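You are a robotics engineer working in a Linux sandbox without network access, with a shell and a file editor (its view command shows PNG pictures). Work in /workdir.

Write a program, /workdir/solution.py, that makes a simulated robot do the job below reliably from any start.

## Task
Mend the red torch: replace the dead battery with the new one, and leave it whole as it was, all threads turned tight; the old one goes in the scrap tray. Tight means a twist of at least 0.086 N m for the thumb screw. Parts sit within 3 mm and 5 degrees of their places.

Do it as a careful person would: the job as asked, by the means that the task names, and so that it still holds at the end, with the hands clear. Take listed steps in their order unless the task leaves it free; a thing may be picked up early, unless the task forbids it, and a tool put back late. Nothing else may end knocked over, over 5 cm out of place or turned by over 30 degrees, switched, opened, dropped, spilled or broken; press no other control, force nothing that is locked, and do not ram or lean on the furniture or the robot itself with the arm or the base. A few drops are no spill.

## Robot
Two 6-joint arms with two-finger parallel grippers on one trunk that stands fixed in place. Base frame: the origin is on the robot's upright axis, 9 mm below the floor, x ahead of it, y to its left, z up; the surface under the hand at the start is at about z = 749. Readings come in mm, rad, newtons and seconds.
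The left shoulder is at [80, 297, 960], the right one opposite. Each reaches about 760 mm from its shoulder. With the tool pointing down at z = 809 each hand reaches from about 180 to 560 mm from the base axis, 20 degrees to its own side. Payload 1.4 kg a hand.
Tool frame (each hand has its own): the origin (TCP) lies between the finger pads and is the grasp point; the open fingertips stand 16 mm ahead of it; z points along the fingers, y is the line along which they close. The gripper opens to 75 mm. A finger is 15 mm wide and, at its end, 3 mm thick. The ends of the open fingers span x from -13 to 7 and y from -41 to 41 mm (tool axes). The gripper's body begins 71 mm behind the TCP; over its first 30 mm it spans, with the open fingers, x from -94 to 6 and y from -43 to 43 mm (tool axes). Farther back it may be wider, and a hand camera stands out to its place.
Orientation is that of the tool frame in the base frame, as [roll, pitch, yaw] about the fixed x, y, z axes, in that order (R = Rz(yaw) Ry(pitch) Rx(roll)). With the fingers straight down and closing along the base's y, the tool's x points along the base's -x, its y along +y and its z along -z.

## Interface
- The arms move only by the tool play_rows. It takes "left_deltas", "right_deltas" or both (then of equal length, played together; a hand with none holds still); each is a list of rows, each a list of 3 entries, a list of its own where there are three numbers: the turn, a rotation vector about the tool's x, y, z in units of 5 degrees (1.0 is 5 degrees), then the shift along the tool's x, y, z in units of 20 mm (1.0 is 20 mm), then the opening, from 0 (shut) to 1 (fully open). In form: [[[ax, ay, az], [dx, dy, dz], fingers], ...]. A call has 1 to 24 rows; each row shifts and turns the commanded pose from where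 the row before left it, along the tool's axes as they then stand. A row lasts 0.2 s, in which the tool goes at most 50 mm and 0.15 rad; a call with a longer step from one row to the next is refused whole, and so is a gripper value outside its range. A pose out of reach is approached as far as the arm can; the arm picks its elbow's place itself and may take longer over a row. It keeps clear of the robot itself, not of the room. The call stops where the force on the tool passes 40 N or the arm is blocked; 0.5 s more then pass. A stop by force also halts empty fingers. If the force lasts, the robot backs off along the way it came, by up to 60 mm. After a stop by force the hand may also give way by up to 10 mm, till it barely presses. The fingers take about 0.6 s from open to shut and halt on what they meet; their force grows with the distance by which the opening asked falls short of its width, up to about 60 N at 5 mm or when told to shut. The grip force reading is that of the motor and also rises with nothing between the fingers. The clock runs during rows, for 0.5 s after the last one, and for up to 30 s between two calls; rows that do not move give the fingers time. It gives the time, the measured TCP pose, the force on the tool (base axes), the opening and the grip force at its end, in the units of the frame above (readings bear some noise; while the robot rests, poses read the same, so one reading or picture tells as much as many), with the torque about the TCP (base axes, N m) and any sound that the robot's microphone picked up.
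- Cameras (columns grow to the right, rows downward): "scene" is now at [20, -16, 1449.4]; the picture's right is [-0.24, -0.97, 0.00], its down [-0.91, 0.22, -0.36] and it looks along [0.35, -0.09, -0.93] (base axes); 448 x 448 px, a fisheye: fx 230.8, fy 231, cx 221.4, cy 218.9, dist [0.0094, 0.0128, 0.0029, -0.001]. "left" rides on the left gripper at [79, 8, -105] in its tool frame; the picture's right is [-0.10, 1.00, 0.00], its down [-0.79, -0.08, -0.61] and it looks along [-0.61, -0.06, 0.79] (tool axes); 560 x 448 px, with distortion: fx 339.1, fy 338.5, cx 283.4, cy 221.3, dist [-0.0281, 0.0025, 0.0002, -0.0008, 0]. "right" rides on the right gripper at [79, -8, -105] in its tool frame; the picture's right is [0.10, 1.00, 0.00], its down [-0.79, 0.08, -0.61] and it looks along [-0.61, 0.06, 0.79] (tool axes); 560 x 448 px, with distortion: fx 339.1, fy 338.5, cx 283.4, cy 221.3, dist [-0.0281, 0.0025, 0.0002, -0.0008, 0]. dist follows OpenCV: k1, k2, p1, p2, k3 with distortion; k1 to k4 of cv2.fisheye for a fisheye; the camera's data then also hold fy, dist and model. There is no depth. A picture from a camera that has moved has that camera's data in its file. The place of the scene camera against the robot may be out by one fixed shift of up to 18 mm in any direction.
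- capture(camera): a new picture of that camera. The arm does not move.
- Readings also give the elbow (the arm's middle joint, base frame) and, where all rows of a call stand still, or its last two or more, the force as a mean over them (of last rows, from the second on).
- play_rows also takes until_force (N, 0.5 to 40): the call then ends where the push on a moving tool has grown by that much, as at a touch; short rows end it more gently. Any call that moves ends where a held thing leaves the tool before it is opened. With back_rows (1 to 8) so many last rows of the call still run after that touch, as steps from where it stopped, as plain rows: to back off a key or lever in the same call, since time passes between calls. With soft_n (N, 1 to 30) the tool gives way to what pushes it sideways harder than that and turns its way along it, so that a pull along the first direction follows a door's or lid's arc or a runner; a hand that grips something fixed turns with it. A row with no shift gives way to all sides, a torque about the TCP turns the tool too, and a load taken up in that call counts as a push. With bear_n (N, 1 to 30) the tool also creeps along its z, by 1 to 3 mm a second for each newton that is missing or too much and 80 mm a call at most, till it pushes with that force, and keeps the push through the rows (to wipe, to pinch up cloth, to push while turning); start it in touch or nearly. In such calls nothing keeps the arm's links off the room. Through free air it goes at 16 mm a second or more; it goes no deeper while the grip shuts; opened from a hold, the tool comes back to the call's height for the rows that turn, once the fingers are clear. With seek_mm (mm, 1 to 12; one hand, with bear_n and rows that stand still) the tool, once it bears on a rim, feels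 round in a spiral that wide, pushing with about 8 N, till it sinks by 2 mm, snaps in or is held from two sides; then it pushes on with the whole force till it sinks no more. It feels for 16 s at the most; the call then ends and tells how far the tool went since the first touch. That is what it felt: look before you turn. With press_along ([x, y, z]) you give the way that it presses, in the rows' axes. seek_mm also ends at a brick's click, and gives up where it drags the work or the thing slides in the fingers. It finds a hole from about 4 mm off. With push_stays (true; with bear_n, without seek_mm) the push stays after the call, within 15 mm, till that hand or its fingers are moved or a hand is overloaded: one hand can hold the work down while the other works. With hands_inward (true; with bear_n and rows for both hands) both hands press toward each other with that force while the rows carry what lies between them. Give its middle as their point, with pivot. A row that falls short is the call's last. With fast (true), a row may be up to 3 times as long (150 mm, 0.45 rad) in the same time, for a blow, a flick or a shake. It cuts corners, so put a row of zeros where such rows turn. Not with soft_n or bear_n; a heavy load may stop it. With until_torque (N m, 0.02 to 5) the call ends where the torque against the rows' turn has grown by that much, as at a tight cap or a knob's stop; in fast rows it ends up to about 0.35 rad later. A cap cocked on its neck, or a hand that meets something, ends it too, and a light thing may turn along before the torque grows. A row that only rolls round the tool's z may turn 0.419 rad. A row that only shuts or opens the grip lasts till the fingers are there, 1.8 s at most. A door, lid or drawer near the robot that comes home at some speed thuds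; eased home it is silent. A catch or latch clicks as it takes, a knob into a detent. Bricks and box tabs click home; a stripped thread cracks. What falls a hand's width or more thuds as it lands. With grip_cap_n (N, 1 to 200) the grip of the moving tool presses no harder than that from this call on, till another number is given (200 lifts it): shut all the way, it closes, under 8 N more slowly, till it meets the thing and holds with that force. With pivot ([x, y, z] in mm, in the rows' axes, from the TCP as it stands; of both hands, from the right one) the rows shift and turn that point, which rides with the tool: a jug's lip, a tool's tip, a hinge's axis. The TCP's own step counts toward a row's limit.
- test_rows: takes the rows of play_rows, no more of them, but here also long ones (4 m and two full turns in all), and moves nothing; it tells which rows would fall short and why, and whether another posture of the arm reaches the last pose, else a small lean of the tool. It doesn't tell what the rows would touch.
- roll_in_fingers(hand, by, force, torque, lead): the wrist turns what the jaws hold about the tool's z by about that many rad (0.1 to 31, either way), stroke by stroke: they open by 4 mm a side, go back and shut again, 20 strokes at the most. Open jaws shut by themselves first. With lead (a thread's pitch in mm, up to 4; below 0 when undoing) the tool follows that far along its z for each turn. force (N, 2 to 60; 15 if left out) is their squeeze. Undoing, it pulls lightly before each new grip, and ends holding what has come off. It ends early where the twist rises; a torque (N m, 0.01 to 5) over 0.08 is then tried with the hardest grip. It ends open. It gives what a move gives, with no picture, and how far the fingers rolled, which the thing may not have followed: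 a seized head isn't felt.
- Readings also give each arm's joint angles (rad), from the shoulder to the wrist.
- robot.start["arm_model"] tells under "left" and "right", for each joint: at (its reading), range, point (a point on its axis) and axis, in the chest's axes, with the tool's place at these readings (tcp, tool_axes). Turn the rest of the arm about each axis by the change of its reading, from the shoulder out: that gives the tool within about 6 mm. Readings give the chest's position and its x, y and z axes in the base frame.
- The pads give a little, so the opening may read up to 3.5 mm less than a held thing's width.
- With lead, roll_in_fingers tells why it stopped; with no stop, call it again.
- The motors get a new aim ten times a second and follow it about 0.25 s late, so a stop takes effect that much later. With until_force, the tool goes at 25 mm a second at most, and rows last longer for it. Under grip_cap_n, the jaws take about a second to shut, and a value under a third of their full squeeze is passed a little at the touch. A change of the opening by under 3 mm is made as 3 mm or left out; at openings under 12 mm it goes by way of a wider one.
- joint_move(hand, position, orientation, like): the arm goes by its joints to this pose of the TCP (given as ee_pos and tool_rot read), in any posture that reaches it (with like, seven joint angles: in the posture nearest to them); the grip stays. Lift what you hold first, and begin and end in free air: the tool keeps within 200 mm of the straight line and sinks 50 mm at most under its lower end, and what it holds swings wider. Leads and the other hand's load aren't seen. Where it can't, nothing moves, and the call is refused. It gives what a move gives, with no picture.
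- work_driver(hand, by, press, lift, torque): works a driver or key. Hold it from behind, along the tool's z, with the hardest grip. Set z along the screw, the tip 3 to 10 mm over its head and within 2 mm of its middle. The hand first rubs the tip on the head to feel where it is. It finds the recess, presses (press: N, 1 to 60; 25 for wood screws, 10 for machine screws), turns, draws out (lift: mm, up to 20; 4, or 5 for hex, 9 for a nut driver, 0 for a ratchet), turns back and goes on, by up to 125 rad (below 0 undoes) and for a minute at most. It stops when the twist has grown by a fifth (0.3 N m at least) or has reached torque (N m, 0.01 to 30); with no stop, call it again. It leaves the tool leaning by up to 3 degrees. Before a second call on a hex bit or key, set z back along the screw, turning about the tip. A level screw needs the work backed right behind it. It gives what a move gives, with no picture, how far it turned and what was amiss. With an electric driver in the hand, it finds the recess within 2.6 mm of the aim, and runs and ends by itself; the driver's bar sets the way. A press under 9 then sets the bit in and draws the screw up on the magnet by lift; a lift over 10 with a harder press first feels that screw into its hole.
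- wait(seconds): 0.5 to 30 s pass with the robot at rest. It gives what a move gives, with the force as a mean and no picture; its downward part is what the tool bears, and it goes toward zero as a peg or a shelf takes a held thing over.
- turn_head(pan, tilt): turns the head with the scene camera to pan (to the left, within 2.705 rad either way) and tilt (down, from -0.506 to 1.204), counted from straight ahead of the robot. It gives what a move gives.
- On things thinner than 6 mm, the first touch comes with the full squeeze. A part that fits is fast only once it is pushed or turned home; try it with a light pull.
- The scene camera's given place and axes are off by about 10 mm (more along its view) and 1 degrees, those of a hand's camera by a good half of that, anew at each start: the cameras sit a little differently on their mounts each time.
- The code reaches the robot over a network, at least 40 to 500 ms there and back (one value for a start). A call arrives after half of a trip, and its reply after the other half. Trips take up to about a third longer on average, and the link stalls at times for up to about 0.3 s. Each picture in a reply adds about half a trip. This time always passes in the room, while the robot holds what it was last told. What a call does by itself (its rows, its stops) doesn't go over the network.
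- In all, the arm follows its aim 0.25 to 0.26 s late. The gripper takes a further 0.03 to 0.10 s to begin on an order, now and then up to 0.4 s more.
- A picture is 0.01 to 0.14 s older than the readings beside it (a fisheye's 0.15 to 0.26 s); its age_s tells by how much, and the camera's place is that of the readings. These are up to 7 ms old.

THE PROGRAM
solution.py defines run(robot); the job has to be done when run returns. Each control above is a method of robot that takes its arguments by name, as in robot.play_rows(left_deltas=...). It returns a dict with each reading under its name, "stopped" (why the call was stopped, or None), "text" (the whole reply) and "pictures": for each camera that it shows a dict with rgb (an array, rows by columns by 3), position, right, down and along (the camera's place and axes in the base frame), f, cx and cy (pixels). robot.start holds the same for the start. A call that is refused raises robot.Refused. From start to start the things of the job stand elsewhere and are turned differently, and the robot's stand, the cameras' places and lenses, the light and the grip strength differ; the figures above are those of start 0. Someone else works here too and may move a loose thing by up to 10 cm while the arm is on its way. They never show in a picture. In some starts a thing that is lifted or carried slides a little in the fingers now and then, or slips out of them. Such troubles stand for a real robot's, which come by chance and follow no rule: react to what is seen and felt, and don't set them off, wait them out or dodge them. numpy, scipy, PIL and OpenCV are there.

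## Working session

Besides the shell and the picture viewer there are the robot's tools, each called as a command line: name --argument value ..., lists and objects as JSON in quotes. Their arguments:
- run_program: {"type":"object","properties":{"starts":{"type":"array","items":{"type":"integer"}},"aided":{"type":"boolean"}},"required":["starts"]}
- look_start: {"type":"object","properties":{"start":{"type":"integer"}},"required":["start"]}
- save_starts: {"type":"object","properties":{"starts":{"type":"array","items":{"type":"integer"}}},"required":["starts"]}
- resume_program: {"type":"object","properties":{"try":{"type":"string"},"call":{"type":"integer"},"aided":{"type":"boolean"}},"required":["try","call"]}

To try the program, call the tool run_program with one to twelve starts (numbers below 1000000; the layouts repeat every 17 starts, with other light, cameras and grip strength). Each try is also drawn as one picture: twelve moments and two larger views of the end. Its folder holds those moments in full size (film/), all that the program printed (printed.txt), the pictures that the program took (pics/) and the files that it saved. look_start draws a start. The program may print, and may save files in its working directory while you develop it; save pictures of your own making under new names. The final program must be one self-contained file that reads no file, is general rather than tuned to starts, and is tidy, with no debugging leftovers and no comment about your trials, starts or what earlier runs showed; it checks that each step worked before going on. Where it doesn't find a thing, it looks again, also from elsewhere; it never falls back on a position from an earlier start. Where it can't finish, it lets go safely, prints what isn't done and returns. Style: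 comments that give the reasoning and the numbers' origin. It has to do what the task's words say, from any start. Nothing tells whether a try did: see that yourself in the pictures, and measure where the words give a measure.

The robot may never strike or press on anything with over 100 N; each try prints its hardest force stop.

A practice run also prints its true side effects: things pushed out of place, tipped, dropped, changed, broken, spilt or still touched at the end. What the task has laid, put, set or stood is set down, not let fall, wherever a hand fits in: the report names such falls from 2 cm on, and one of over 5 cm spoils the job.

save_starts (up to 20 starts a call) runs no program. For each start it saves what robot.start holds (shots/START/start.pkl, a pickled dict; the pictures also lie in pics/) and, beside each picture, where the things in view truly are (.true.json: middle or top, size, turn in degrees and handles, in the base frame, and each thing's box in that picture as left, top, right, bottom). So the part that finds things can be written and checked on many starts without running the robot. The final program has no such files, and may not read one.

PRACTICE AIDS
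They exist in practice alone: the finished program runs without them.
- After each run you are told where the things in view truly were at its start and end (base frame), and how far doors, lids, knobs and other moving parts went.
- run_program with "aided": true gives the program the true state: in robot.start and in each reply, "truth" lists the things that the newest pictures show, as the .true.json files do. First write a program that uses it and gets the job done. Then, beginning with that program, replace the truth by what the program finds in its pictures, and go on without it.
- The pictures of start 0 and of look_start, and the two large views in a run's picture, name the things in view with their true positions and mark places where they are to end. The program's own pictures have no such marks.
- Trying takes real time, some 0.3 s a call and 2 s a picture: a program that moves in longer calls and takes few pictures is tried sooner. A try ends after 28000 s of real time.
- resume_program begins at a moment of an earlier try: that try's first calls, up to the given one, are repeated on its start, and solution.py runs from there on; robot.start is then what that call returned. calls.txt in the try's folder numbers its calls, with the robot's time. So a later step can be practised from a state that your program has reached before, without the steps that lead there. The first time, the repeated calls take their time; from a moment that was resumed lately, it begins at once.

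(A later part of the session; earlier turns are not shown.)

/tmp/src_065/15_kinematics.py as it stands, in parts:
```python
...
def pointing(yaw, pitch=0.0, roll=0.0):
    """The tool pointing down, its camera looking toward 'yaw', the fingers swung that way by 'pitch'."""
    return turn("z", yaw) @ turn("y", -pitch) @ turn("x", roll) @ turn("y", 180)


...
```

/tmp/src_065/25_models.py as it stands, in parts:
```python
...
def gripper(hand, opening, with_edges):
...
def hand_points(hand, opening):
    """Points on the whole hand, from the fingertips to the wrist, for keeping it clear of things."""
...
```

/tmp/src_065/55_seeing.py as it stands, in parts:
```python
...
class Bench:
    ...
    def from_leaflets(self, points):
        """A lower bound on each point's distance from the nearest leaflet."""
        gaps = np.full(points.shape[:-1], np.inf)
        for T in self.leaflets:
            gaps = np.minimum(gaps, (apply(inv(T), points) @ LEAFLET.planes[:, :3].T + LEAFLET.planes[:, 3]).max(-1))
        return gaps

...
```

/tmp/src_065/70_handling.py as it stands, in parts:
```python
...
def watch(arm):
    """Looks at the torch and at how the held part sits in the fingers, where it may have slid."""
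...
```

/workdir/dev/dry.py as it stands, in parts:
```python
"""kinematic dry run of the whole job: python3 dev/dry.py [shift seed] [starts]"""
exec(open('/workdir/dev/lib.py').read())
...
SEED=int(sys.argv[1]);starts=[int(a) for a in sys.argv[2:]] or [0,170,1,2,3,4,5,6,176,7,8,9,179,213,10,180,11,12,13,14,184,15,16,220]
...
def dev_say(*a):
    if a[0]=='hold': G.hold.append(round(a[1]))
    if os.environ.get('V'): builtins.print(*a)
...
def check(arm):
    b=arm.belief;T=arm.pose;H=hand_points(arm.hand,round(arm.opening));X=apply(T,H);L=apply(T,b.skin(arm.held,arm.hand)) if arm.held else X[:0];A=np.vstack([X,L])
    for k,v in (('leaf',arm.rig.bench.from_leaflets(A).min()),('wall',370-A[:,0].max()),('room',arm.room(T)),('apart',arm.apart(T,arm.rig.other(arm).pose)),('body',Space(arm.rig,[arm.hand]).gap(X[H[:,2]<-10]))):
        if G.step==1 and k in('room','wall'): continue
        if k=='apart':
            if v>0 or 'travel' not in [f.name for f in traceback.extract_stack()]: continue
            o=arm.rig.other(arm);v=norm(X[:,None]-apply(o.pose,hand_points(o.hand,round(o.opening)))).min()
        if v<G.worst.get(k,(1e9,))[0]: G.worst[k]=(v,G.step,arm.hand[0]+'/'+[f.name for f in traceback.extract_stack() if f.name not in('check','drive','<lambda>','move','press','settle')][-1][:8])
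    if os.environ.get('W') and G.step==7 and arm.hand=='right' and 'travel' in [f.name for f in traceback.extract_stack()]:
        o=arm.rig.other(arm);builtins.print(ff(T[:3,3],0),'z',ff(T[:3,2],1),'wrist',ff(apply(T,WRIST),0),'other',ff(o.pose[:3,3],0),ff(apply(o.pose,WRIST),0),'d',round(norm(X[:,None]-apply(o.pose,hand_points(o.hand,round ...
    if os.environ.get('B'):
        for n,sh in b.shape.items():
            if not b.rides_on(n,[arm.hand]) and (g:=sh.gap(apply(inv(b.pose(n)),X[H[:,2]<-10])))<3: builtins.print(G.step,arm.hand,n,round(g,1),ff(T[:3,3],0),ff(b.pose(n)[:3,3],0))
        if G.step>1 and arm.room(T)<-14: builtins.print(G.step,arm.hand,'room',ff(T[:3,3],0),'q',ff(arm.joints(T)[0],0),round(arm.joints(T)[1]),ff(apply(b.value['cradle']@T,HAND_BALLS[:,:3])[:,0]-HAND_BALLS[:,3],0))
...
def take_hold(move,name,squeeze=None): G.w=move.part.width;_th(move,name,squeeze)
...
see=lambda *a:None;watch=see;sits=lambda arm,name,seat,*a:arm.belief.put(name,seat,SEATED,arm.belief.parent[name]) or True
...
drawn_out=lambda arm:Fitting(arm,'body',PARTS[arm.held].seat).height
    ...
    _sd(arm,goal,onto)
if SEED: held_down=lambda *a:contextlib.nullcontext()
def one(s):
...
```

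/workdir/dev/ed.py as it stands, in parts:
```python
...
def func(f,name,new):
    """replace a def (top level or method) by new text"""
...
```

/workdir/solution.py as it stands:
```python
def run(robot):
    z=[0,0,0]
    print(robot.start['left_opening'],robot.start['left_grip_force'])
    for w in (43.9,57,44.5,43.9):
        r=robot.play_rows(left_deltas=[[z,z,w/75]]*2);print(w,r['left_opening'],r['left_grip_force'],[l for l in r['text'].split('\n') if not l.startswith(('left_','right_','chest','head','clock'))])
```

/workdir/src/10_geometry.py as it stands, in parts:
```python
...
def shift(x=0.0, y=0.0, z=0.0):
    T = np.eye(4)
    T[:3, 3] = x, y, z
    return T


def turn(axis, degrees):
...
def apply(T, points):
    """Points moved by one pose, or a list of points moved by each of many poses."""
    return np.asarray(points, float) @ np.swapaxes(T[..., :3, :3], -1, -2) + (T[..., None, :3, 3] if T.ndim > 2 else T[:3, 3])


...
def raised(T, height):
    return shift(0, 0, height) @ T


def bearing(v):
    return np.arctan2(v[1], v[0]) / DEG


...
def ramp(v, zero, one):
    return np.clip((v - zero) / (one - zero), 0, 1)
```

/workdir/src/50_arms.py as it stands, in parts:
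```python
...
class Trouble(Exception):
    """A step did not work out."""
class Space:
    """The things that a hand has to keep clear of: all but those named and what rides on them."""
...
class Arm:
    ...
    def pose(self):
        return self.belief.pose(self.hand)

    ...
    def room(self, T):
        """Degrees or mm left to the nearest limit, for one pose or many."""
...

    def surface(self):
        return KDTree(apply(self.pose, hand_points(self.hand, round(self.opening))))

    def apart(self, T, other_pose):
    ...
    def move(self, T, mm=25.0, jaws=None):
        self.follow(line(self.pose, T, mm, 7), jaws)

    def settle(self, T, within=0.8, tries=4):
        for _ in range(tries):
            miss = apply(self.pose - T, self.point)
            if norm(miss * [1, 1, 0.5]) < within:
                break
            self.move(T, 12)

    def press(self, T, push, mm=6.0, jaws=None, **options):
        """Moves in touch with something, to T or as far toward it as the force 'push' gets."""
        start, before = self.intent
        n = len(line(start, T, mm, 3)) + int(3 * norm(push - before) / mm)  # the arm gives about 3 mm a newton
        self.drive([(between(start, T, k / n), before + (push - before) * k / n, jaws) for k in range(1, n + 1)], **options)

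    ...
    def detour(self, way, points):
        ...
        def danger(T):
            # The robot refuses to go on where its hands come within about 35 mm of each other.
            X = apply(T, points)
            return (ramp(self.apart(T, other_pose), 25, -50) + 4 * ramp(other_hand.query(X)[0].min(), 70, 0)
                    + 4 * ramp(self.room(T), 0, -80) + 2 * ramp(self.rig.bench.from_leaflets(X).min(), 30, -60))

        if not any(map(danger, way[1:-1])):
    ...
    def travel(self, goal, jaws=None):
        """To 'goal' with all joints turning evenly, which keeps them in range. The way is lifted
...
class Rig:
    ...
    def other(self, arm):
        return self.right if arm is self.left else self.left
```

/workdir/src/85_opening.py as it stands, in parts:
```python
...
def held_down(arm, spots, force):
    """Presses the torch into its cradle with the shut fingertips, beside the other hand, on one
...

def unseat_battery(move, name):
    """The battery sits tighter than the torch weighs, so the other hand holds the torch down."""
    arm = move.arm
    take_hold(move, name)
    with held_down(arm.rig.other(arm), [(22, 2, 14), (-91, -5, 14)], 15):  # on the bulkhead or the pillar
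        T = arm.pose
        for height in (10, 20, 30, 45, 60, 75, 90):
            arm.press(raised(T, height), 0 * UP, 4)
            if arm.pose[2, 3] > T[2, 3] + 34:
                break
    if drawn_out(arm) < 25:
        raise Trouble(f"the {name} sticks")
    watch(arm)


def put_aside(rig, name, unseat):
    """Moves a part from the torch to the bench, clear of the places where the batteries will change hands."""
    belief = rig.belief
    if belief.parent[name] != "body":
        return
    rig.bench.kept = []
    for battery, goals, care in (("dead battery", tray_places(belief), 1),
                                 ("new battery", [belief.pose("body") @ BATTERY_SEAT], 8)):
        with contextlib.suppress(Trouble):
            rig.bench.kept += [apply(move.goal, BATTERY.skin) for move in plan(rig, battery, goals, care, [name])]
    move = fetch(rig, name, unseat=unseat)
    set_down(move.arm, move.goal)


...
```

```bash
cd /workdir && cat src/87_closing.py src/88_recovery.py src/90_job.py
```

```text
# ---------------------------------------------------------------------------------------------
# Putting the torch together
# ---------------------------------------------------------------------------------------------

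def sits(arm, name, seat, within=2.0):
    """Looks whether a part is on its seat, and well inside the 3 mm and 5 degrees that are allowed."""
    belief = arm.belief
    jolted(belief)
    belief.loosen(name, spread(1, 1))
    found = belief.refit(see(arm), name, [belief.value[name], seat], spread(1.2, 1.2))
    miss = to_vector(inv(seat) @ belief.pose(name, "body"))
    dev_say("off seat", name, found, miss)  #DEV
    return found and norm(miss[:3]) < within and norm(miss[3:]) < 1.8 * within


def bring_in(rig, name, rim, ahead=0.0):
    """Fetches a part and starts it into its seat."""
    seat = shift(ahead) @ PARTS[name].seat
    fitting = Fitting(fetch(rig, name, [rig.belief.pose("body") @ seat], 8).arm, "body", seat)
    fitting.enter(rim)
    return fitting


def lay_in(rig, name, rim, within=2.0):
    fitting = bring_in(rig, name, rim)
    arm = fitting.arm
    fitting.sink(-2, within + 2)
    arm.press(fitting.tool(0), -3 * UP, 4)
    let_go(arm, "body", SEATED)
    if not sits(arm, name, fitting.seat, within):
        raise Trouble(f"the {name} isn't on its seat")
    return arm


def over(arm, point):
    """The most upright pose that puts the fingertips on a point of the torch."""
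    tip = arm.belief.pose("body") @ shift(*point)
    return max((tip @ pointing(0, lean) @ shift(0, 0, -TIP) for lean in range(0, 45, 4)), key=lambda T: min(arm.room(T), 15))


def press_home(arm, T):
    """Pushes down with the fingertips at T, harder each time, till a catch snaps in."""
    see(arm)
    arm.settle(raised(T, 12), 1)
    arm.rig.sounds.clear()
    for force in (6, 10, 14, 18, 23, 28):
        arm.press(T, -force * UP, 4)
        if arm.rig.heard("snap"):
            break
    arm.press(raised(T, 10), 0 * UP, 12)
    return arm.rig.heard("snap")


def fit_battery(rig, name):
    """Goes in black end first, as the dead one lay: down the middle of the bay, then along its
    rear wall, past the contacts. It is let go before a fingertip can wedge beside it in the bay,
    and pushed home from above."""
    fitting = bring_in(rig, name, 31, 0.85)
    arm = fitting.arm
    over_rim = apply(inv(rig.belief.pose("body")) @ fitting.tool(0), hand_points(arm.hand, 44))[:, 2].min()
    for height in (15, 7, 0):
        arm.press(fitting.tool(max(height, 3 - over_rim), -2), 0 * UP, 4)
    dev_say("battery", over_rim, fitting.height)  #DEV
    let_go(arm, "body", spread(1, 2))
    arm, T = rig.left, over(rig.left, (-22, 0, 11.4))
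    go(arm, raised(T, 30), 16)
    press_home(arm, T)
    arm.move(raised(T, 40), jaws=60)
    if not sits(arm, name, BATTERY_SEAT):
        raise Trouble(f"the {name} isn't down in its bay")


def fit_keeper(rig, name):
    rig.sounds.clear()
    arm = lay_in(rig, name, PEG, 4)
    snapped = rig.heard("snap")
    if not snapped:
        T = over(arm, (-87, 0, 22.4))
        arm.move(raised(T, 22), jaws=13)  # a fingertip on either side of the peg
        snapped = press_home(arm, T)
        arm.move(raised(T, 40), jaws=50)
    if not (sits(arm, name, PARTS[name].seat) and snapped):
        raise Trouble(f"the {name} doesn't snap on")


def clip_offset(arm):
    """How far along the cover's handle the clip lies from its seat. Its sides are lost in the
    shadows there, so this goes by the stretch of red that it hides."""
    go(arm, raised(over(arm, CLIP_TOP), 40), 50)
    picture, along, offsets = see(arm), np.arange(-52, 53), np.arange(-28, 29)
    X = apply(arm.belief.pose("cover", picture.camera) @ shift(*CLIP_TOP), [(x - 1.5, 0, 2) for x in along])
    red = Picture.colour_fits(picture.sample(picture.project(X[None])))[RED] > 0.3
    agreement = (red == (np.abs(along - offsets[:, None]) > 27.5)).mean(1)
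    dev_say("clip", agreement.max(), offsets[agreement.argmax()])  #DEV
    if agreement.max() < 0.75:
        arm.rig.lost.add("clip")
        raise Trouble("the clip has come off the handle")
    return offsets[agreement == agreement.max()].mean()


def fit_clip(rig, name):
    """The clip rides loose on the cover's half of the handle. It is slid against each of two ribs
    there, to drop between them. Pressing it home would tip the torch, so the other hand holds that down."""
    belief = rig.belief
    fallen = belief.parent[name] == "cradle"
    offset = 0 if fallen else clip_offset(rig.left)
    if not fallen:
        belief.put(name, shift(offset, 0, 2.5) @ CLIP_SEAT, spread(1, 1), "cover")
    arm = fetch(rig, name, [belief.pose("body") @ CLIP_SEAT], 8).arm
    fitting = Fitting(arm, "body", CLIP_SEAT)
    if fallen:
        fitting.enter(17)
    rig.sounds.clear()
    with held_down(rig.other(arm), [(x, -8, COVER_TOP + 1) for x in (-40, -70, 0, 30, -100)], 12):
        for x, force in itertools.product(np.copysign(8, offset) * BOTH, (0.5, 4, 0.5)):
            arm.press(fitting.tool(2, x), -force * UP, 3)
        arm.press(fitting.tool(2), -5 * UP)
        open_jaws(arm, "cover", spread(1, 1))
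        T, snapped = over(arm, CLIP_TOP), rig.heard("snap")
        arm.move(raised(T, 18))
        if not snapped:
            arm.grip(6)
            snapped = press_home(arm, T)
    belief.put(name, CLIP_SEAT, spread(0.5, 0.5), "cover")
    jolted(belief)
    if not (snapped and abs(clip_offset(arm)) < 6):
        raise Trouble("the clip doesn't snap on")
# ---------------------------------------------------------------------------------------------
# When something has gone wrong
# ---------------------------------------------------------------------------------------------

def empty_hand(arm):
    """Leaves a held part where it is if that is its seat, or else sets it down at a safe place."""
    rig, belief, name = arm.rig, arm.belief, arm.held
    if name == "body":
        let_go(arm, "cradle", spread(2, 2))
    elif norm((belief.pose(name, "body") - PARTS[name].seat)[:3, 3]) < 8:
        let_go(arm, "cover" if name in (*SCREWS, "clip") else "body", spread(1, 1))
    elif name in SCREWS:
        Knob(rig, name).insert("block", BLOCK_TOP)
    else:
        belief.load[arm.hand] = PARTS[name].weight
        arm.press(raised(arm.pose, 15), 0 * UP)
        watch(arm)
        places, cost = free_places(rig, name, [])
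        places = places @ as_it_lies(name, belief.pose(name))[1]
        tools = places @ inv(belief.value[name])
        cost += norm((tools - arm.pose)[:, :3, 3]) / 100 + 10 * ramp(arm.room(tools), 8, -20)
        set_down(arm, places[cost.argmin()])


def set_right(rig, name):
    """Gets a fallen part to lie flat on the bench, a quarter turn at a time."""
    for _ in range(5):
        if lies_flat(rig.belief.pose(name)) or name == "dead battery" and in_tray(rig.belief, name):
            return
        move = fetch(rig, name)
        set_down(move.arm, move.goal)
        dev_true(name.split()[0])  #DEV
    raise Trouble(f"the {name} doesn't lie flat")


def reseat_torch(rig, within):
    """Puts the torch back in its cradle if it has slid forward by more than 'within'."""
    belief, arm, part = rig.belief, rig.left, PARTS["body"]
    waist = (part.grip[0], 0, part.grip[1])
    for _ in range(3):
        slid = belief.pose("body")[0, 3]
        dev_say("slid", slid)  #DEV
        if slid < within:
            return
        go(arm, raised(over(arm, waist), 60), FULL_OPENING)
        see(arm)
        arm.settle(raised(over(arm, waist), 40), 2)
        T = over(arm, waist)
        arm.settle(T, 1.5)
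        grasp = inv(belief.pose("body")) @ T
        take_hold(Move(arm, grasp, grasp, None, part, FULL_OPENING), "body")
        fitting, lift = Fitting(arm, "cradle", shift(0, 0, SPLIT)), 16 if slid > 20 else 4
        for T in (raised(T, lift), fitting.tool(lift, 3), fitting.tool(2, 3)):
            arm.press(T, 0 * UP)
        arm.press(fitting.tool(2), np.array([-3.0, 0, 0]))
        arm.press(fitting.tool(-4), np.array([-2.0, 0, 0]))
        let_go(arm, "cradle", spread(2, 2))
        see(arm, True)
        jolted(belief)
    raise Trouble("the torch doesn't go back into its cradle")


def free_hands(rig):
    belief = rig.belief
    for arm in rig.arms:
        if arm.held and holding(arm):
            empty_hand(arm)
        elif arm.held:
            rig.lost.add(arm.held)
            belief.attach(arm.held, "cradle", LYING)
            arm.held, belief.load[arm.hand] = None, 0.0
        if "body" in belief.shape and arm.pose[2, 3] < 130:
            arm.grip(max(arm.jaws, min(arm.opening + 8, FULL_OPENING)))
            arm.move(raised(arm.pose, 50))


def recover(rig):
    """Gets to a state from which a step can begin anew: the hands empty, the torch in its cradle,
    and each loose part found and lying flat."""
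    belief = rig.belief
    free_hands(rig)
    for name in sorted(rig.lost):
        if name == "body":
            see(rig.left, True)
        else:
            find(rig, name, PARTS[name].shape, belief.pose(name), True)
        dev_true(name.split()[0], "body")  #DEV
        rig.lost.remove(name)
    if "body" in belief.shape:
        for name in PARTS:
            if name != "body" and belief.parent.get(name) == "cradle":
                set_right(rig, name)
        reseat_torch(rig, 8)
# ---------------------------------------------------------------------------------------------
# The job
# ---------------------------------------------------------------------------------------------

def prepare(rig):
    belief = rig.belief
    if "body" not in belief.shape:
        find_torch(rig)
    survey(rig)
    # Both are sought first on the lens's side of the cradle; the block takes up the other side.
    for name, shape, around in (("tray", TRAY, shift(190, -60, 0)), ("new battery", BATTERY, shift(170, 60, 0))):
        if name not in belief.shape:
            find(rig, name, shape, around)


STEPS = [
    ("find the torch, the tray and the new battery", prepare),
    *((f"take the {name} out", remove_screw, name) for name in SCREWS),
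    ("lift the cover off", put_aside, "cover", unseat_cover),
    ("take the side lamp out", put_aside, "lamp", unseat_lamp),
    ("take the battery's keeper off", put_aside, "keeper", unseat_keeper),
    ("put the dead battery in the scrap tray", scrap, "dead battery"),
    ("fit the new battery", fit_battery, "new battery"),
    ("snap the keeper on", fit_keeper, "keeper"),
    ("put the side lamp back", lay_in, "lamp", PEG),
    ("put the cover back", lay_in, "cover", 13),
    ("snap the handle's clip on", fit_clip, "clip"),
    *((f"put the {name} back", fit_screw, name) for name in SCREWS),
    *((f"tighten the {name}", tighten_screw, name) for name in SCREWS),
    ("leave the torch in its cradle as it lay", reseat_torch, 2.5),
]


def withdraw(rig):
    free_hands(rig)
    if "body" in rig.belief.shape:
        for arm in rig.arms:
            rest(arm)


def attempt(rig, what, step, *arguments, remedy=recover):
    for tries in range(8):
        try:
            if tries:
                remedy(rig)
            step(rig, *arguments)
            return True
        except (Trouble, np.linalg.LinAlgError) as trouble:
            print(f"Trying to {what}: {trouble}.")
            dev_trouble(trouble, tries)  #DEV
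    return False


def work(rig, steps):
    for k, step in enumerate(steps):
        if not attempt(rig, *step):
            return [what for what, *_ in steps[k:]]
        dev_step(step[0])  #DEV
    return []


def run(robot):
    rig = Rig(robot)
    undone = work(rig, STEPS)
    if not attempt(rig, "take the hands away", withdraw, remedy=free_hands):
        undone.append("take the hands away")
    print(f"Not done: {'; '.join(undone)}." if undone else "The torch is mended.")
```

```bash
cd /workdir && cat > /tmp/e.py <<'EOF'
from dev.ed import *
func('85','held_down','''
class Helper:
    """A hand that presses the torch into its cradle with shut fingertips while the other hand
    works on a part. It takes one of the spots (in the torch's frame, the best first)."""

    def __init__(self, worker, name, spots):
        self.arm = arm = worker.rig.other(worker)
        belief, space, points = arm.belief, Space(arm.rig, []), hand_points(arm.hand, 0)
        space.things += [(belief.shape[name], inv(raised(belief.pose(name), h))) for h in (25, 50)]
        other_hand, surface = gripper(worker.hand, round(PARTS[name].width), False), worker.surface()

        def merit(T):
            X = apply(T, points)
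            apart = min(other_hand.gap(apply(inv(raised(worker.pose, h)), X)) for h in (-15, 0, 20, 40))
            return min(arm.room(T), apart, 3 * space.gap(X[points[:, 2] < -10]), 15)

        # The hand lies low and on its side, so that it passes under the other one.
        ways = itertools.product((58, 50, 43), (90, 110, 70), apply(belief.pose("body"), spots),
                                 sorted(range(-48, 49, 8), key=abs), (1, -1))
        self.pose = max((shift(*p) @ pointing(bearing(p - arm.shoulder) + swing, lean) @ turn("z", side * roll)
                         @ shift(0, 0, -TIP) for lean, roll, p, swing, side in ways), key=merit)
        dev_say("hold", merit(self.pose), self.pose)  #DEV
        if merit(self.pose) < -4:
            raise Trouble("there is no room to hold the torch down")
        # It waits far enough back to stay clear of the other hand's camera.
        self.away = max((shift(x, 0, up) @ self.pose @ shift(0, 0, -back)
                         for back, x, up in itertools.product((70, 100, 130), (0, -25, 25), (30, 14))),
                        key=lambda T: min(surface.query(apply(T, points))[0].min(), 45 + arm.room(T), 50))

    @contextlib.contextmanager
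    def pressing(self, force):
        arm, T = self.arm, self.pose
        try:
            see(arm)
            arm.move(raised(T, 14))
            see(arm)
            arm.settle(raised(T, 8), 1.5)
            arm.press(T, -force * UP)
            yield
        finally:
            arm.press(raised(T, 12), 0 * UP, 15)
            arm.move(self.away)
''')
func('85','unseat_battery','''
def unseat_battery(move, name):
    """The battery sits tighter than the torch weighs, so the other hand holds the torch down, on
    the bulkhead or on the keeper's pillar. To get to the far one of these, it has to be let past."""
    arm, belief = move.arm, move.arm.belief
    helper = Helper(arm, name, [(22, 2, 14), (-91, -5, 14)])
    passes = SIDE[arm.hand] * (helper.pose - arm.pose)[0, 3] < 0
    if passes:
        go(helper.arm, helper.away, 0)
        arm.travel(raised(belief.pose(name) @ move.reach, 30), move.jaws)
        see(arm)
        arm.settle(raised(belief.pose(name) @ move.reach, 16), 2)
        arm.settle(belief.pose(name) @ move.reach, 1)
    else:
        helper.arm.travel(helper.away, 0)
    take_hold(move, name)
    with helper.pressing(15):
        T = arm.pose
        for height in (10, 20, 30, 45, 60, 75, 90):
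            arm.press(raised(T, height), 0 * UP, 4)
            if arm.pose[2, 3] > T[2, 3] + 34:
                break
    if drawn_out(arm) < 25:
        raise Trouble(f"the {name} sticks")
    watch(arm)
    if passes:
        arm.travel(max((shift(x, 65 * SIDE[arm.hand]) @ arm.pose for x in (0, -30, -60)), key=lambda P: min(arm.room(P), 0)))
''')
sub('87','''    with held_down(rig.other(arm), [(x, -8, COVER_TOP + 1) for x in (-40, -70, 0, 30, -100)], 12):
''','''    helper = Helper(arm, name, [(x, -8, COVER_TOP + 1) for x in (-40, -70, 0, 30, -100)])
    helper.arm.travel(helper.away, 0)
    with helper.pressing(12):
''')
sub('dev/dry.py',"if SEED: held_down=lambda *a:contextlib.nullcontext()","")
EOF
PYTHONPATH=. python3 /tmp/e.py && time OMP_NUM_THREADS=1 python3 dev/dry.py 0 0 170 1 9 213 10 184 220 8 179
```

```text
0 cL-32,11 lL-10,13 kL-20,3 dL4,-13 nR4,-15 h[15, 15] room-17@7r/travel apart35@7l/travel
170 cL-30,17 lL-10,13 kL-6,-9 dL4,-15 nR4,-15 h[15, 15] 
1 cL-2,-15 lL-4,15 kL-12,9 nR-20,-1 h[15, 15] wall-3@8r/travel room-14@7r/travel
9 cL-34,13 lL-6,13 kL-6,-9 dL4,-13 nR4,-13 h[5, 15] leaf6@11l/travel body2@7r/pressing room-13@7r/travel apart15@7l/travel
213 cL-34,13 lL-8,-11 kL-20,3 dL4,-15 nR4,-15 h[15, 15] 
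10 cL-18,-9 lL-32,5 kL-18,3 dL2,-11 nR2,-11 h[15, 15] 
184 cL-30,17 lL-6,-9 kL10,-19 dL4,-13 nR4,-13 h[6, 15] leaf4@11l/travel body2@7r/pressing room-14@7r/travel
220 cL-2,-15 lL-28,3 kL-34,9 dL-20,-7 nR-20,-5 h[15, 15] 
8 cL8,-15 lL-12,15 kL-8,-9 dL12,11 h[1, 15] wall-3@7r/travel
179 cL-34,13 lL-20,1 kL-14,-9 dL2,-13 nR4,-15 h[15, 15] leaf10@14l/grip wall-1@8r/travel
real	2m54.664s
user	5m31.811s
sys	0m5.803s
```

```bash
cd /workdir && cat > /tmp/e.py <<'EOF'
from dev.ed import *
sub('50','''            return (ramp(self.apart(T, other_pose), 25, -50) + 4 * ramp(other_hand.query(X)[0].min(), 70, 0)
                    + 4 * ramp(self.room(T), 0, -80) + 2 * ramp(self.rig.bench.from_leaflets(X).min(), 30, -60))
''','''            gaps = np.array([other_hand.query(X)[0].min() - 70, self.rig.bench.from_leaflets(X).min() - 30,
                             WALL_X - X[:, 0].max(), self.room(T)])
            return ramp(self.apart(T, other_pose), 25, -50) - np.minimum(gaps, 0).sum() / 20
''')
func('85','unseat_battery','''
def unseat_battery(move, name):
    """The battery sits tighter than the torch weighs, so the other hand holds the torch down, on
    the bulkhead or on the keeper's pillar. To get to the far one of these, it has to be let past."""
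    arm, belief, side = move.arm, move.arm.belief, SIDE[move.arm.hand]
    helper = Helper(arm, name, [(22, 2, 14), (-91, -5, 14)])
    passes = side * (helper.pose - arm.pose)[0, 3] < 0
    aside = max((shift(x, 70 * side, 45) @ arm.pose for x in (0, -30, -60)), key=lambda P: min(arm.room(P), 0))
    if passes:
        arm.travel(aside)
    helper.arm.travel(helper.away, 0)
    if passes:
        arm.travel(raised(belief.pose(name) @ move.reach, 25))
        see(arm)
        arm.settle(raised(belief.pose(name) @ move.reach, 16), 2)
        arm.settle(belief.pose(name) @ move.reach, 1)
    take_hold(move, name)
    with helper.pressing(15):
        T = arm.pose
        for height in (10, 20, 30, 45, 60, 75, 90):
            arm.press(raised(T, height), 0 * UP, 4)
            if arm.pose[2, 3] > T[2, 3] + 34:
                break
    if drawn_out(arm) < 25:
        raise Trouble(f"the {name} sticks")
    watch(arm)
    if passes:
        arm.travel(aside)
''')
EOF
PYTHONPATH=. python3 /tmp/e.py && time OMP_NUM_THREADS=1 python3 dev/dry.py 0
```

```text
0 cL-32,11 lL-10,13 kL-20,3 dL4,-13 nR4,-15 h[15, 15] room-17@7r/travel apart33@7l/travel
170 cL-30,17 lL-10,13 kL-6,-9 dL4,-15 nR4,-15 h[15, 15] 
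1 cL-2,-15 lL-4,15 kL-12,9 nR-20,-1 h[15, 15] room-14@7r/travel
2 cL-18,-7 lL-30,17 kL-10,-9 dL-2,-17 nR-2,-17 h[15, 15] 
3 cL-2,-15 lL-10,15 kL-20,3 h[15, 15] 
4 cL-22,-7 lL-10,-9 kL-24,17 dL2,-13 nR-2,-17 h[15, 15] 
5 cL4,-15 lL-30,17 kL-18,3 nL22,-17 h[4, 15] body1@7r/pressing room-13@7r/travel
6 cL-4,-15 lL-10,15 kL-30,11 dL-20,-1 nL-18,-1 h[15, 15] 
176 cL-2,-15 lL-10,15 kL0,15 h[15, 15] 
7 cL0,-13 lL-12,13 kL-20,3 h[15, 15] 
8 cL8,-15 lL-12,15 kL-8,-9 dL12,11 h[1, 15] 
9 cL-34,13 lL-6,13 kL-6,-9 dL4,-13 nR4,-13 h[5, 15] leaf2@11l/travel body2@7r/pressing room-13@7r/travel apart15@7l/travel
179 cL-34,13 lL-20,1 kL-14,-9 dL2,-13 nR4,-15 h[15, 15] leaf9@14l/grip
213 cL-34,13 lL-8,-11 kL-20,3 dL4,-15 nR4,-15 h[15, 15] 
10 cL-18,-9 lL-32,5 kL-18,3 dL2,-11 nR2,-11 h[15, 15] 
180 cL0,-13 lL16,9 kL-12,11 nL22,-1 h[9, 15] 
11 cL-16,-9 lL-10,15 kL-4,-9 dL4,-15 nR4,-15 h[15, 15] 
12 cL-18,-9 lL-6,-11 kL-12,11 dL4,-13 nL4,-15 h[15, 15] 
13 cL-4,-15 lL-10,15 kL-24,17 dL-18,-1 nL-18,-1 h[15, 15] 
14 cL-4,-15 lL-22,1 kL-22,17 nL-34,13 h[15, 15] 
184 cL-30,17 lL-6,-9 kL10,-19 dL4,-13 nR4,-13 h[6, 15] leaf6@4l/travel body2@7r/pressing room-16@5l/travel
15 cL-22,-9 lL-32,17 kL-6,-9 dL2,-13 nR-2,-17 h[15, 15] 
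16 cL-2,-15 lL-10,13 kL0,13 h[15, 15] leaf7@8l/reach_fo
220 cL-2,-15 lL-28,3 kL-34,9 dL-20,-7 nR-20,-5 h[15, 15] 
real	6m39.704s
user	12m40.582s
sys	0m13.012s
```

```bash
cd /workdir && sed -i "s/if os.environ.get('W') and G.step==7 and arm.hand=='right'/if os.environ.get('W')==str(G.step)+arm.hand[0]/; s/'room',round(arm.room(T)),'q'/'room',round(arm.room(T)),'leaf',round(min(99,arm.rig.bench.from_leaflets(A).min())),'q'/" dev/dry.py && W=7l OMP_NUM_THREADS=1 python3 dev/dry.py 0 9 | awk '{for(i=1;i<NF;i++) if($i=="d" && $(i+1)<70) print}' | head -24;  W=11l OMP_NUM_THREADS=1 python3 dev/dry.py 0 9 | awk '{for(i=1;i<NF;i++) if($i=="leaf" && $(i+1)<45) print}' | cut -d' ' -f1-11,19- | head -14
```

```text
-21 45 87 z 0.0 0.0 -1.0 wrist 23 45 253 other -61 -63 147 -93 -169 279 d 53 room 35 leaf 99 q 28 41 86 53 90 -23
-28 22 85 z 0.0 -0.0 -1.0 wrist 16 22 251 other -61 -63 147 -93 -169 279 d 31 room 38 leaf 99 q 30 38 92 50 90 -21
-34 0 83 z 0.0 0.0 -1.0 wrist 10 0 249 other -61 -63 147 -93 -169 279 d 15 room 40 leaf 99 q 33 36 96 48 90 -18
-34 0 83 z 0.0 0.0 -1.0 wrist 10 0 249 other -61 -63 147 -93 -169 279 d 15 room 40 leaf 99 q 33 36 96 48 90 -18
-19 14 105 z 0.0 -0.0 -1.0 wrist 25 14 271 other -61 -63 147 -93 -169 279 d 39 room 34 leaf 99 q 32 37 88 54 90 -19
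-4 27 106 z 0.0 -0.0 -1.0 wrist 40 27 273 other -61 -63 147 -93 -169 279 d 59 room 30 leaf 99 q 31 41 81 58 90 -20
-120 117 108 z 0.0 0.0 -1.0 wrist -87 146 274 d 423 room 36 leaf 35 q 7 32 97 52 90 -3
-133 107 106 z 0.0 0.0 -1.0 wrist -103 139 273 d 432 room 39 leaf 36 q 6 29 102 49 90 2
-144 91 105 z 0.0 0.0 -1.0 wrist -118 126 271 d 433 room 41 leaf 44 q 6 25 108 47 90 7
-166 97 103 z 0.0 0.0 -1.0 wrist -143 134 269 d 453 room 39 leaf 32 q 2 23 111 46 90 9
-170 84 102 z 0.0 0.0 -1.0 wrist -149 123 268 d 450 room 35 leaf 41 q 2 21 115 44 90 13
-196 75 99 z 0.0 0.0 -1.0 wrist -181 116 266 d 465 room 28 leaf 42 q -1 16 122 42 90 18
-217 75 97 z 0.0 0.0 -1.0 wrist -206 118 264 d 483 room 25 leaf 38 q -5 14 125 41 90 19
-237 75 95 z 0.0 0.0 -1.0 wrist -230 118 262 d 501 room 22 leaf 43 q -10 12 128 39 90 21
-272 85 92 z 0.0 0.0 -1.0 wrist -272 129 259 d 522 room 19 leaf 41 q -18 11 131 38 90 21
-287 98 91 z 0.0 0.0 -1.0 wrist -290 142 258 d 537 room 14 leaf 27 q -23 13 129 38 90 20
-301 107 90 z 0.0 0.0 -1.0 wrist -306 151 257 d 549 room 22 leaf 20 q -27 14 128 38 90 19
-315 117 89 z 0.0 0.0 -1.0 wrist -322 160 255 d 562 room 23 leaf 36 q -30 15 127 38 90 18
-313 122 61 z 0.0 -0.0 -1.0 wrist -316 166 227 d 576 room 19 leaf 34 q -29 20 127 32 90 13
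-309 112 73 z -0.0 -0.0 -1.0 wrist -309 156 239 d 570 room 14 leaf 28 q -27 17 129 34 90 12
```

```bash
cd /workdir && cat > /tmp/e.py <<'EOF'
from dev.ed import *
sub('50','''    def surface(self):
        return KDTree(apply(self.pose, hand_points(self.hand, round(self.opening))))
''','''    def surface(self, heights=(0,)):
        X = apply(self.pose, hand_points(self.hand, round(self.opening)))
        return KDTree(np.vstack([X + height * UP for height in heights]))
''')
sub('85','worker.surface()','worker.surface((0, 25, 50))')
sub('85','(0, -25, 25), (30, 14))','(0, -25, 25), (30, 14, 0))')
EOF
PYTHONPATH=. python3 /tmp/e.py; W=11l OMP_NUM_THREADS=1 python3 dev/dry.py 0 9 | awk '{for(i=1;i<NF;i++) if($i=="leaf" && $(i+1)<45) print} /cL/{print}' | cut -d' ' -f1-11,19- | tail -n +14 | head -24; OMP_NUM_THREADS=1 python3 dev/dry.py 0 0 9
```

```text
-313 122 61 z 0.0 -0.0 -1.0 wrist -316 166 227 d 576 room 19 leaf 34 q -29 20 127 32 90 13
-309 112 73 z 0.0 -0.0 -1.0 wrist -309 156 239 d 570 room 14 leaf 28 q -27 17 129 34 90 12
-305 101 84 z -0.0 -0.0 -1.0 wrist -303 145 251 d 565 room 11 leaf 23 q -26 14 130 37 90 11
-288 88 85 z -0.0 -0.0 -1.0 wrist -285 132 251 d 546 room 10 leaf 14 q -21 12 132 36 90 14
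-271 75 86 z 0.0 -0.0 -1.0 wrist -268 119 252 d 527 room 10 leaf 2 q -17 11 133 36 90 17
-255 62 87 z -0.0 -0.0 -1.0 wrist -250 106 253 d 509 room 9 leaf 11 q -12 10 134 36 90 21
-238 49 87 z -0.0 -0.0 -1.0 wrist -232 92 254 d 490 room 9 leaf 21 q -7 9 135 36 90 25
-221 36 88 z 0.0 0.0 -1.0 wrist -215 79 254 d 472 room 9 leaf 27 q -2 9 135 36 90 29
-201 36 92 z -0.0 -0.0 -1.0 wrist -190 79 258 d 458 room 19 leaf 33 q 2 11 131 38 90 27
-181 35 92 z 0.0 0.0 -1.0 wrist -166 77 258 d 441 room 23 leaf 39 q 6 14 127 39 90 25
0 cL-32,11 lL-10,13 kL-20,3 dL4,-13 nR4,-15 h[15, 15] room-17@7r/travel apart37@7l/travel
9 cL-34,13 lL-6,13 kL-6,-9 dL4,-13 nR4,-13 h[5, 15] leaf2@11l/travel body2@7r/pressing room-28@7r/pressing
```

```bash
cd /workdir && cat > /tmp/e.py <<'EOF'
from dev.ed import *
sub('85','45 + arm.room(T), 50','65 + arm.room(T), 50')
EOF
PYTHONPATH=. python3 /tmp/e.py; OMP_NUM_THREADS=1 python3 dev/dry.py 0 0 1 5 184; python3 dev/build.py dev/x_all.py; rm -rf /tmp/src_070; cp -r src /tmp/src_070; cat dev/x_all.py dev/build.py
```

```text
0 cL-32,11 lL-10,13 kL-20,3 dL4,-13 nR4,-15 h[15, 15] room-32@7r/travel
1 cL-2,-15 lL-4,15 kL-12,9 nR-20,-1 h[15, 15] room-31@7r/travel
5 cL4,-15 lL-30,17 kL-18,3 nL22,-17 h[4, 15] body1@7r/pressing room-24@7r/pressing
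184 cL-30,17 lL-6,-9 kL10,-19 dL4,-13 nR4,-13 h[6, 15] leaf6@4l/travel body2@7r/pressing room-20@7r/travel
def main(rig,b,L,R): work(rig,STEPS[DEV.step:]);L.look();dev_true('screw','clip','cover','body');withdraw(rig)
"""build.py final | build.py script.py [run call]"""
import sys,glob,pickle,base64,re
parts=[open(f).read().rstrip('\n')+'\n' for f in sorted(glob.glob('/workdir/src/*.py'))]
s='\n\n'.join(parts)
if sys.argv[1]=='final':
    s=''.join(l for l in s.splitlines(True) if not l.rstrip().endswith('#DEV'))
else:
    s+='\n'+open('/workdir/dev/hooks.py').read()
    r=[]
    for a in sys.argv[2:]:  # 059_6:439
        run,n=a.split(':');n=int(n);d='/workdir/runs/'+run.replace('_','_start')
        step=max([int(k) for c,k in re.findall(r'== SNAP (\d+) (\d+) ',open(d+'/trace.txt').read()) if int(c)<=n],default=0)
        r.append((n,base64.b64encode(pickle.load(open(d+'/snaps.pkl','rb'))[n]).decode(),step))
    s+=f'RESUME={r!r}\n'+open(sys.argv[1]).read()
open('/workdir/solution.py','w').write(s)
compile(s,'solution.py','exec')
```

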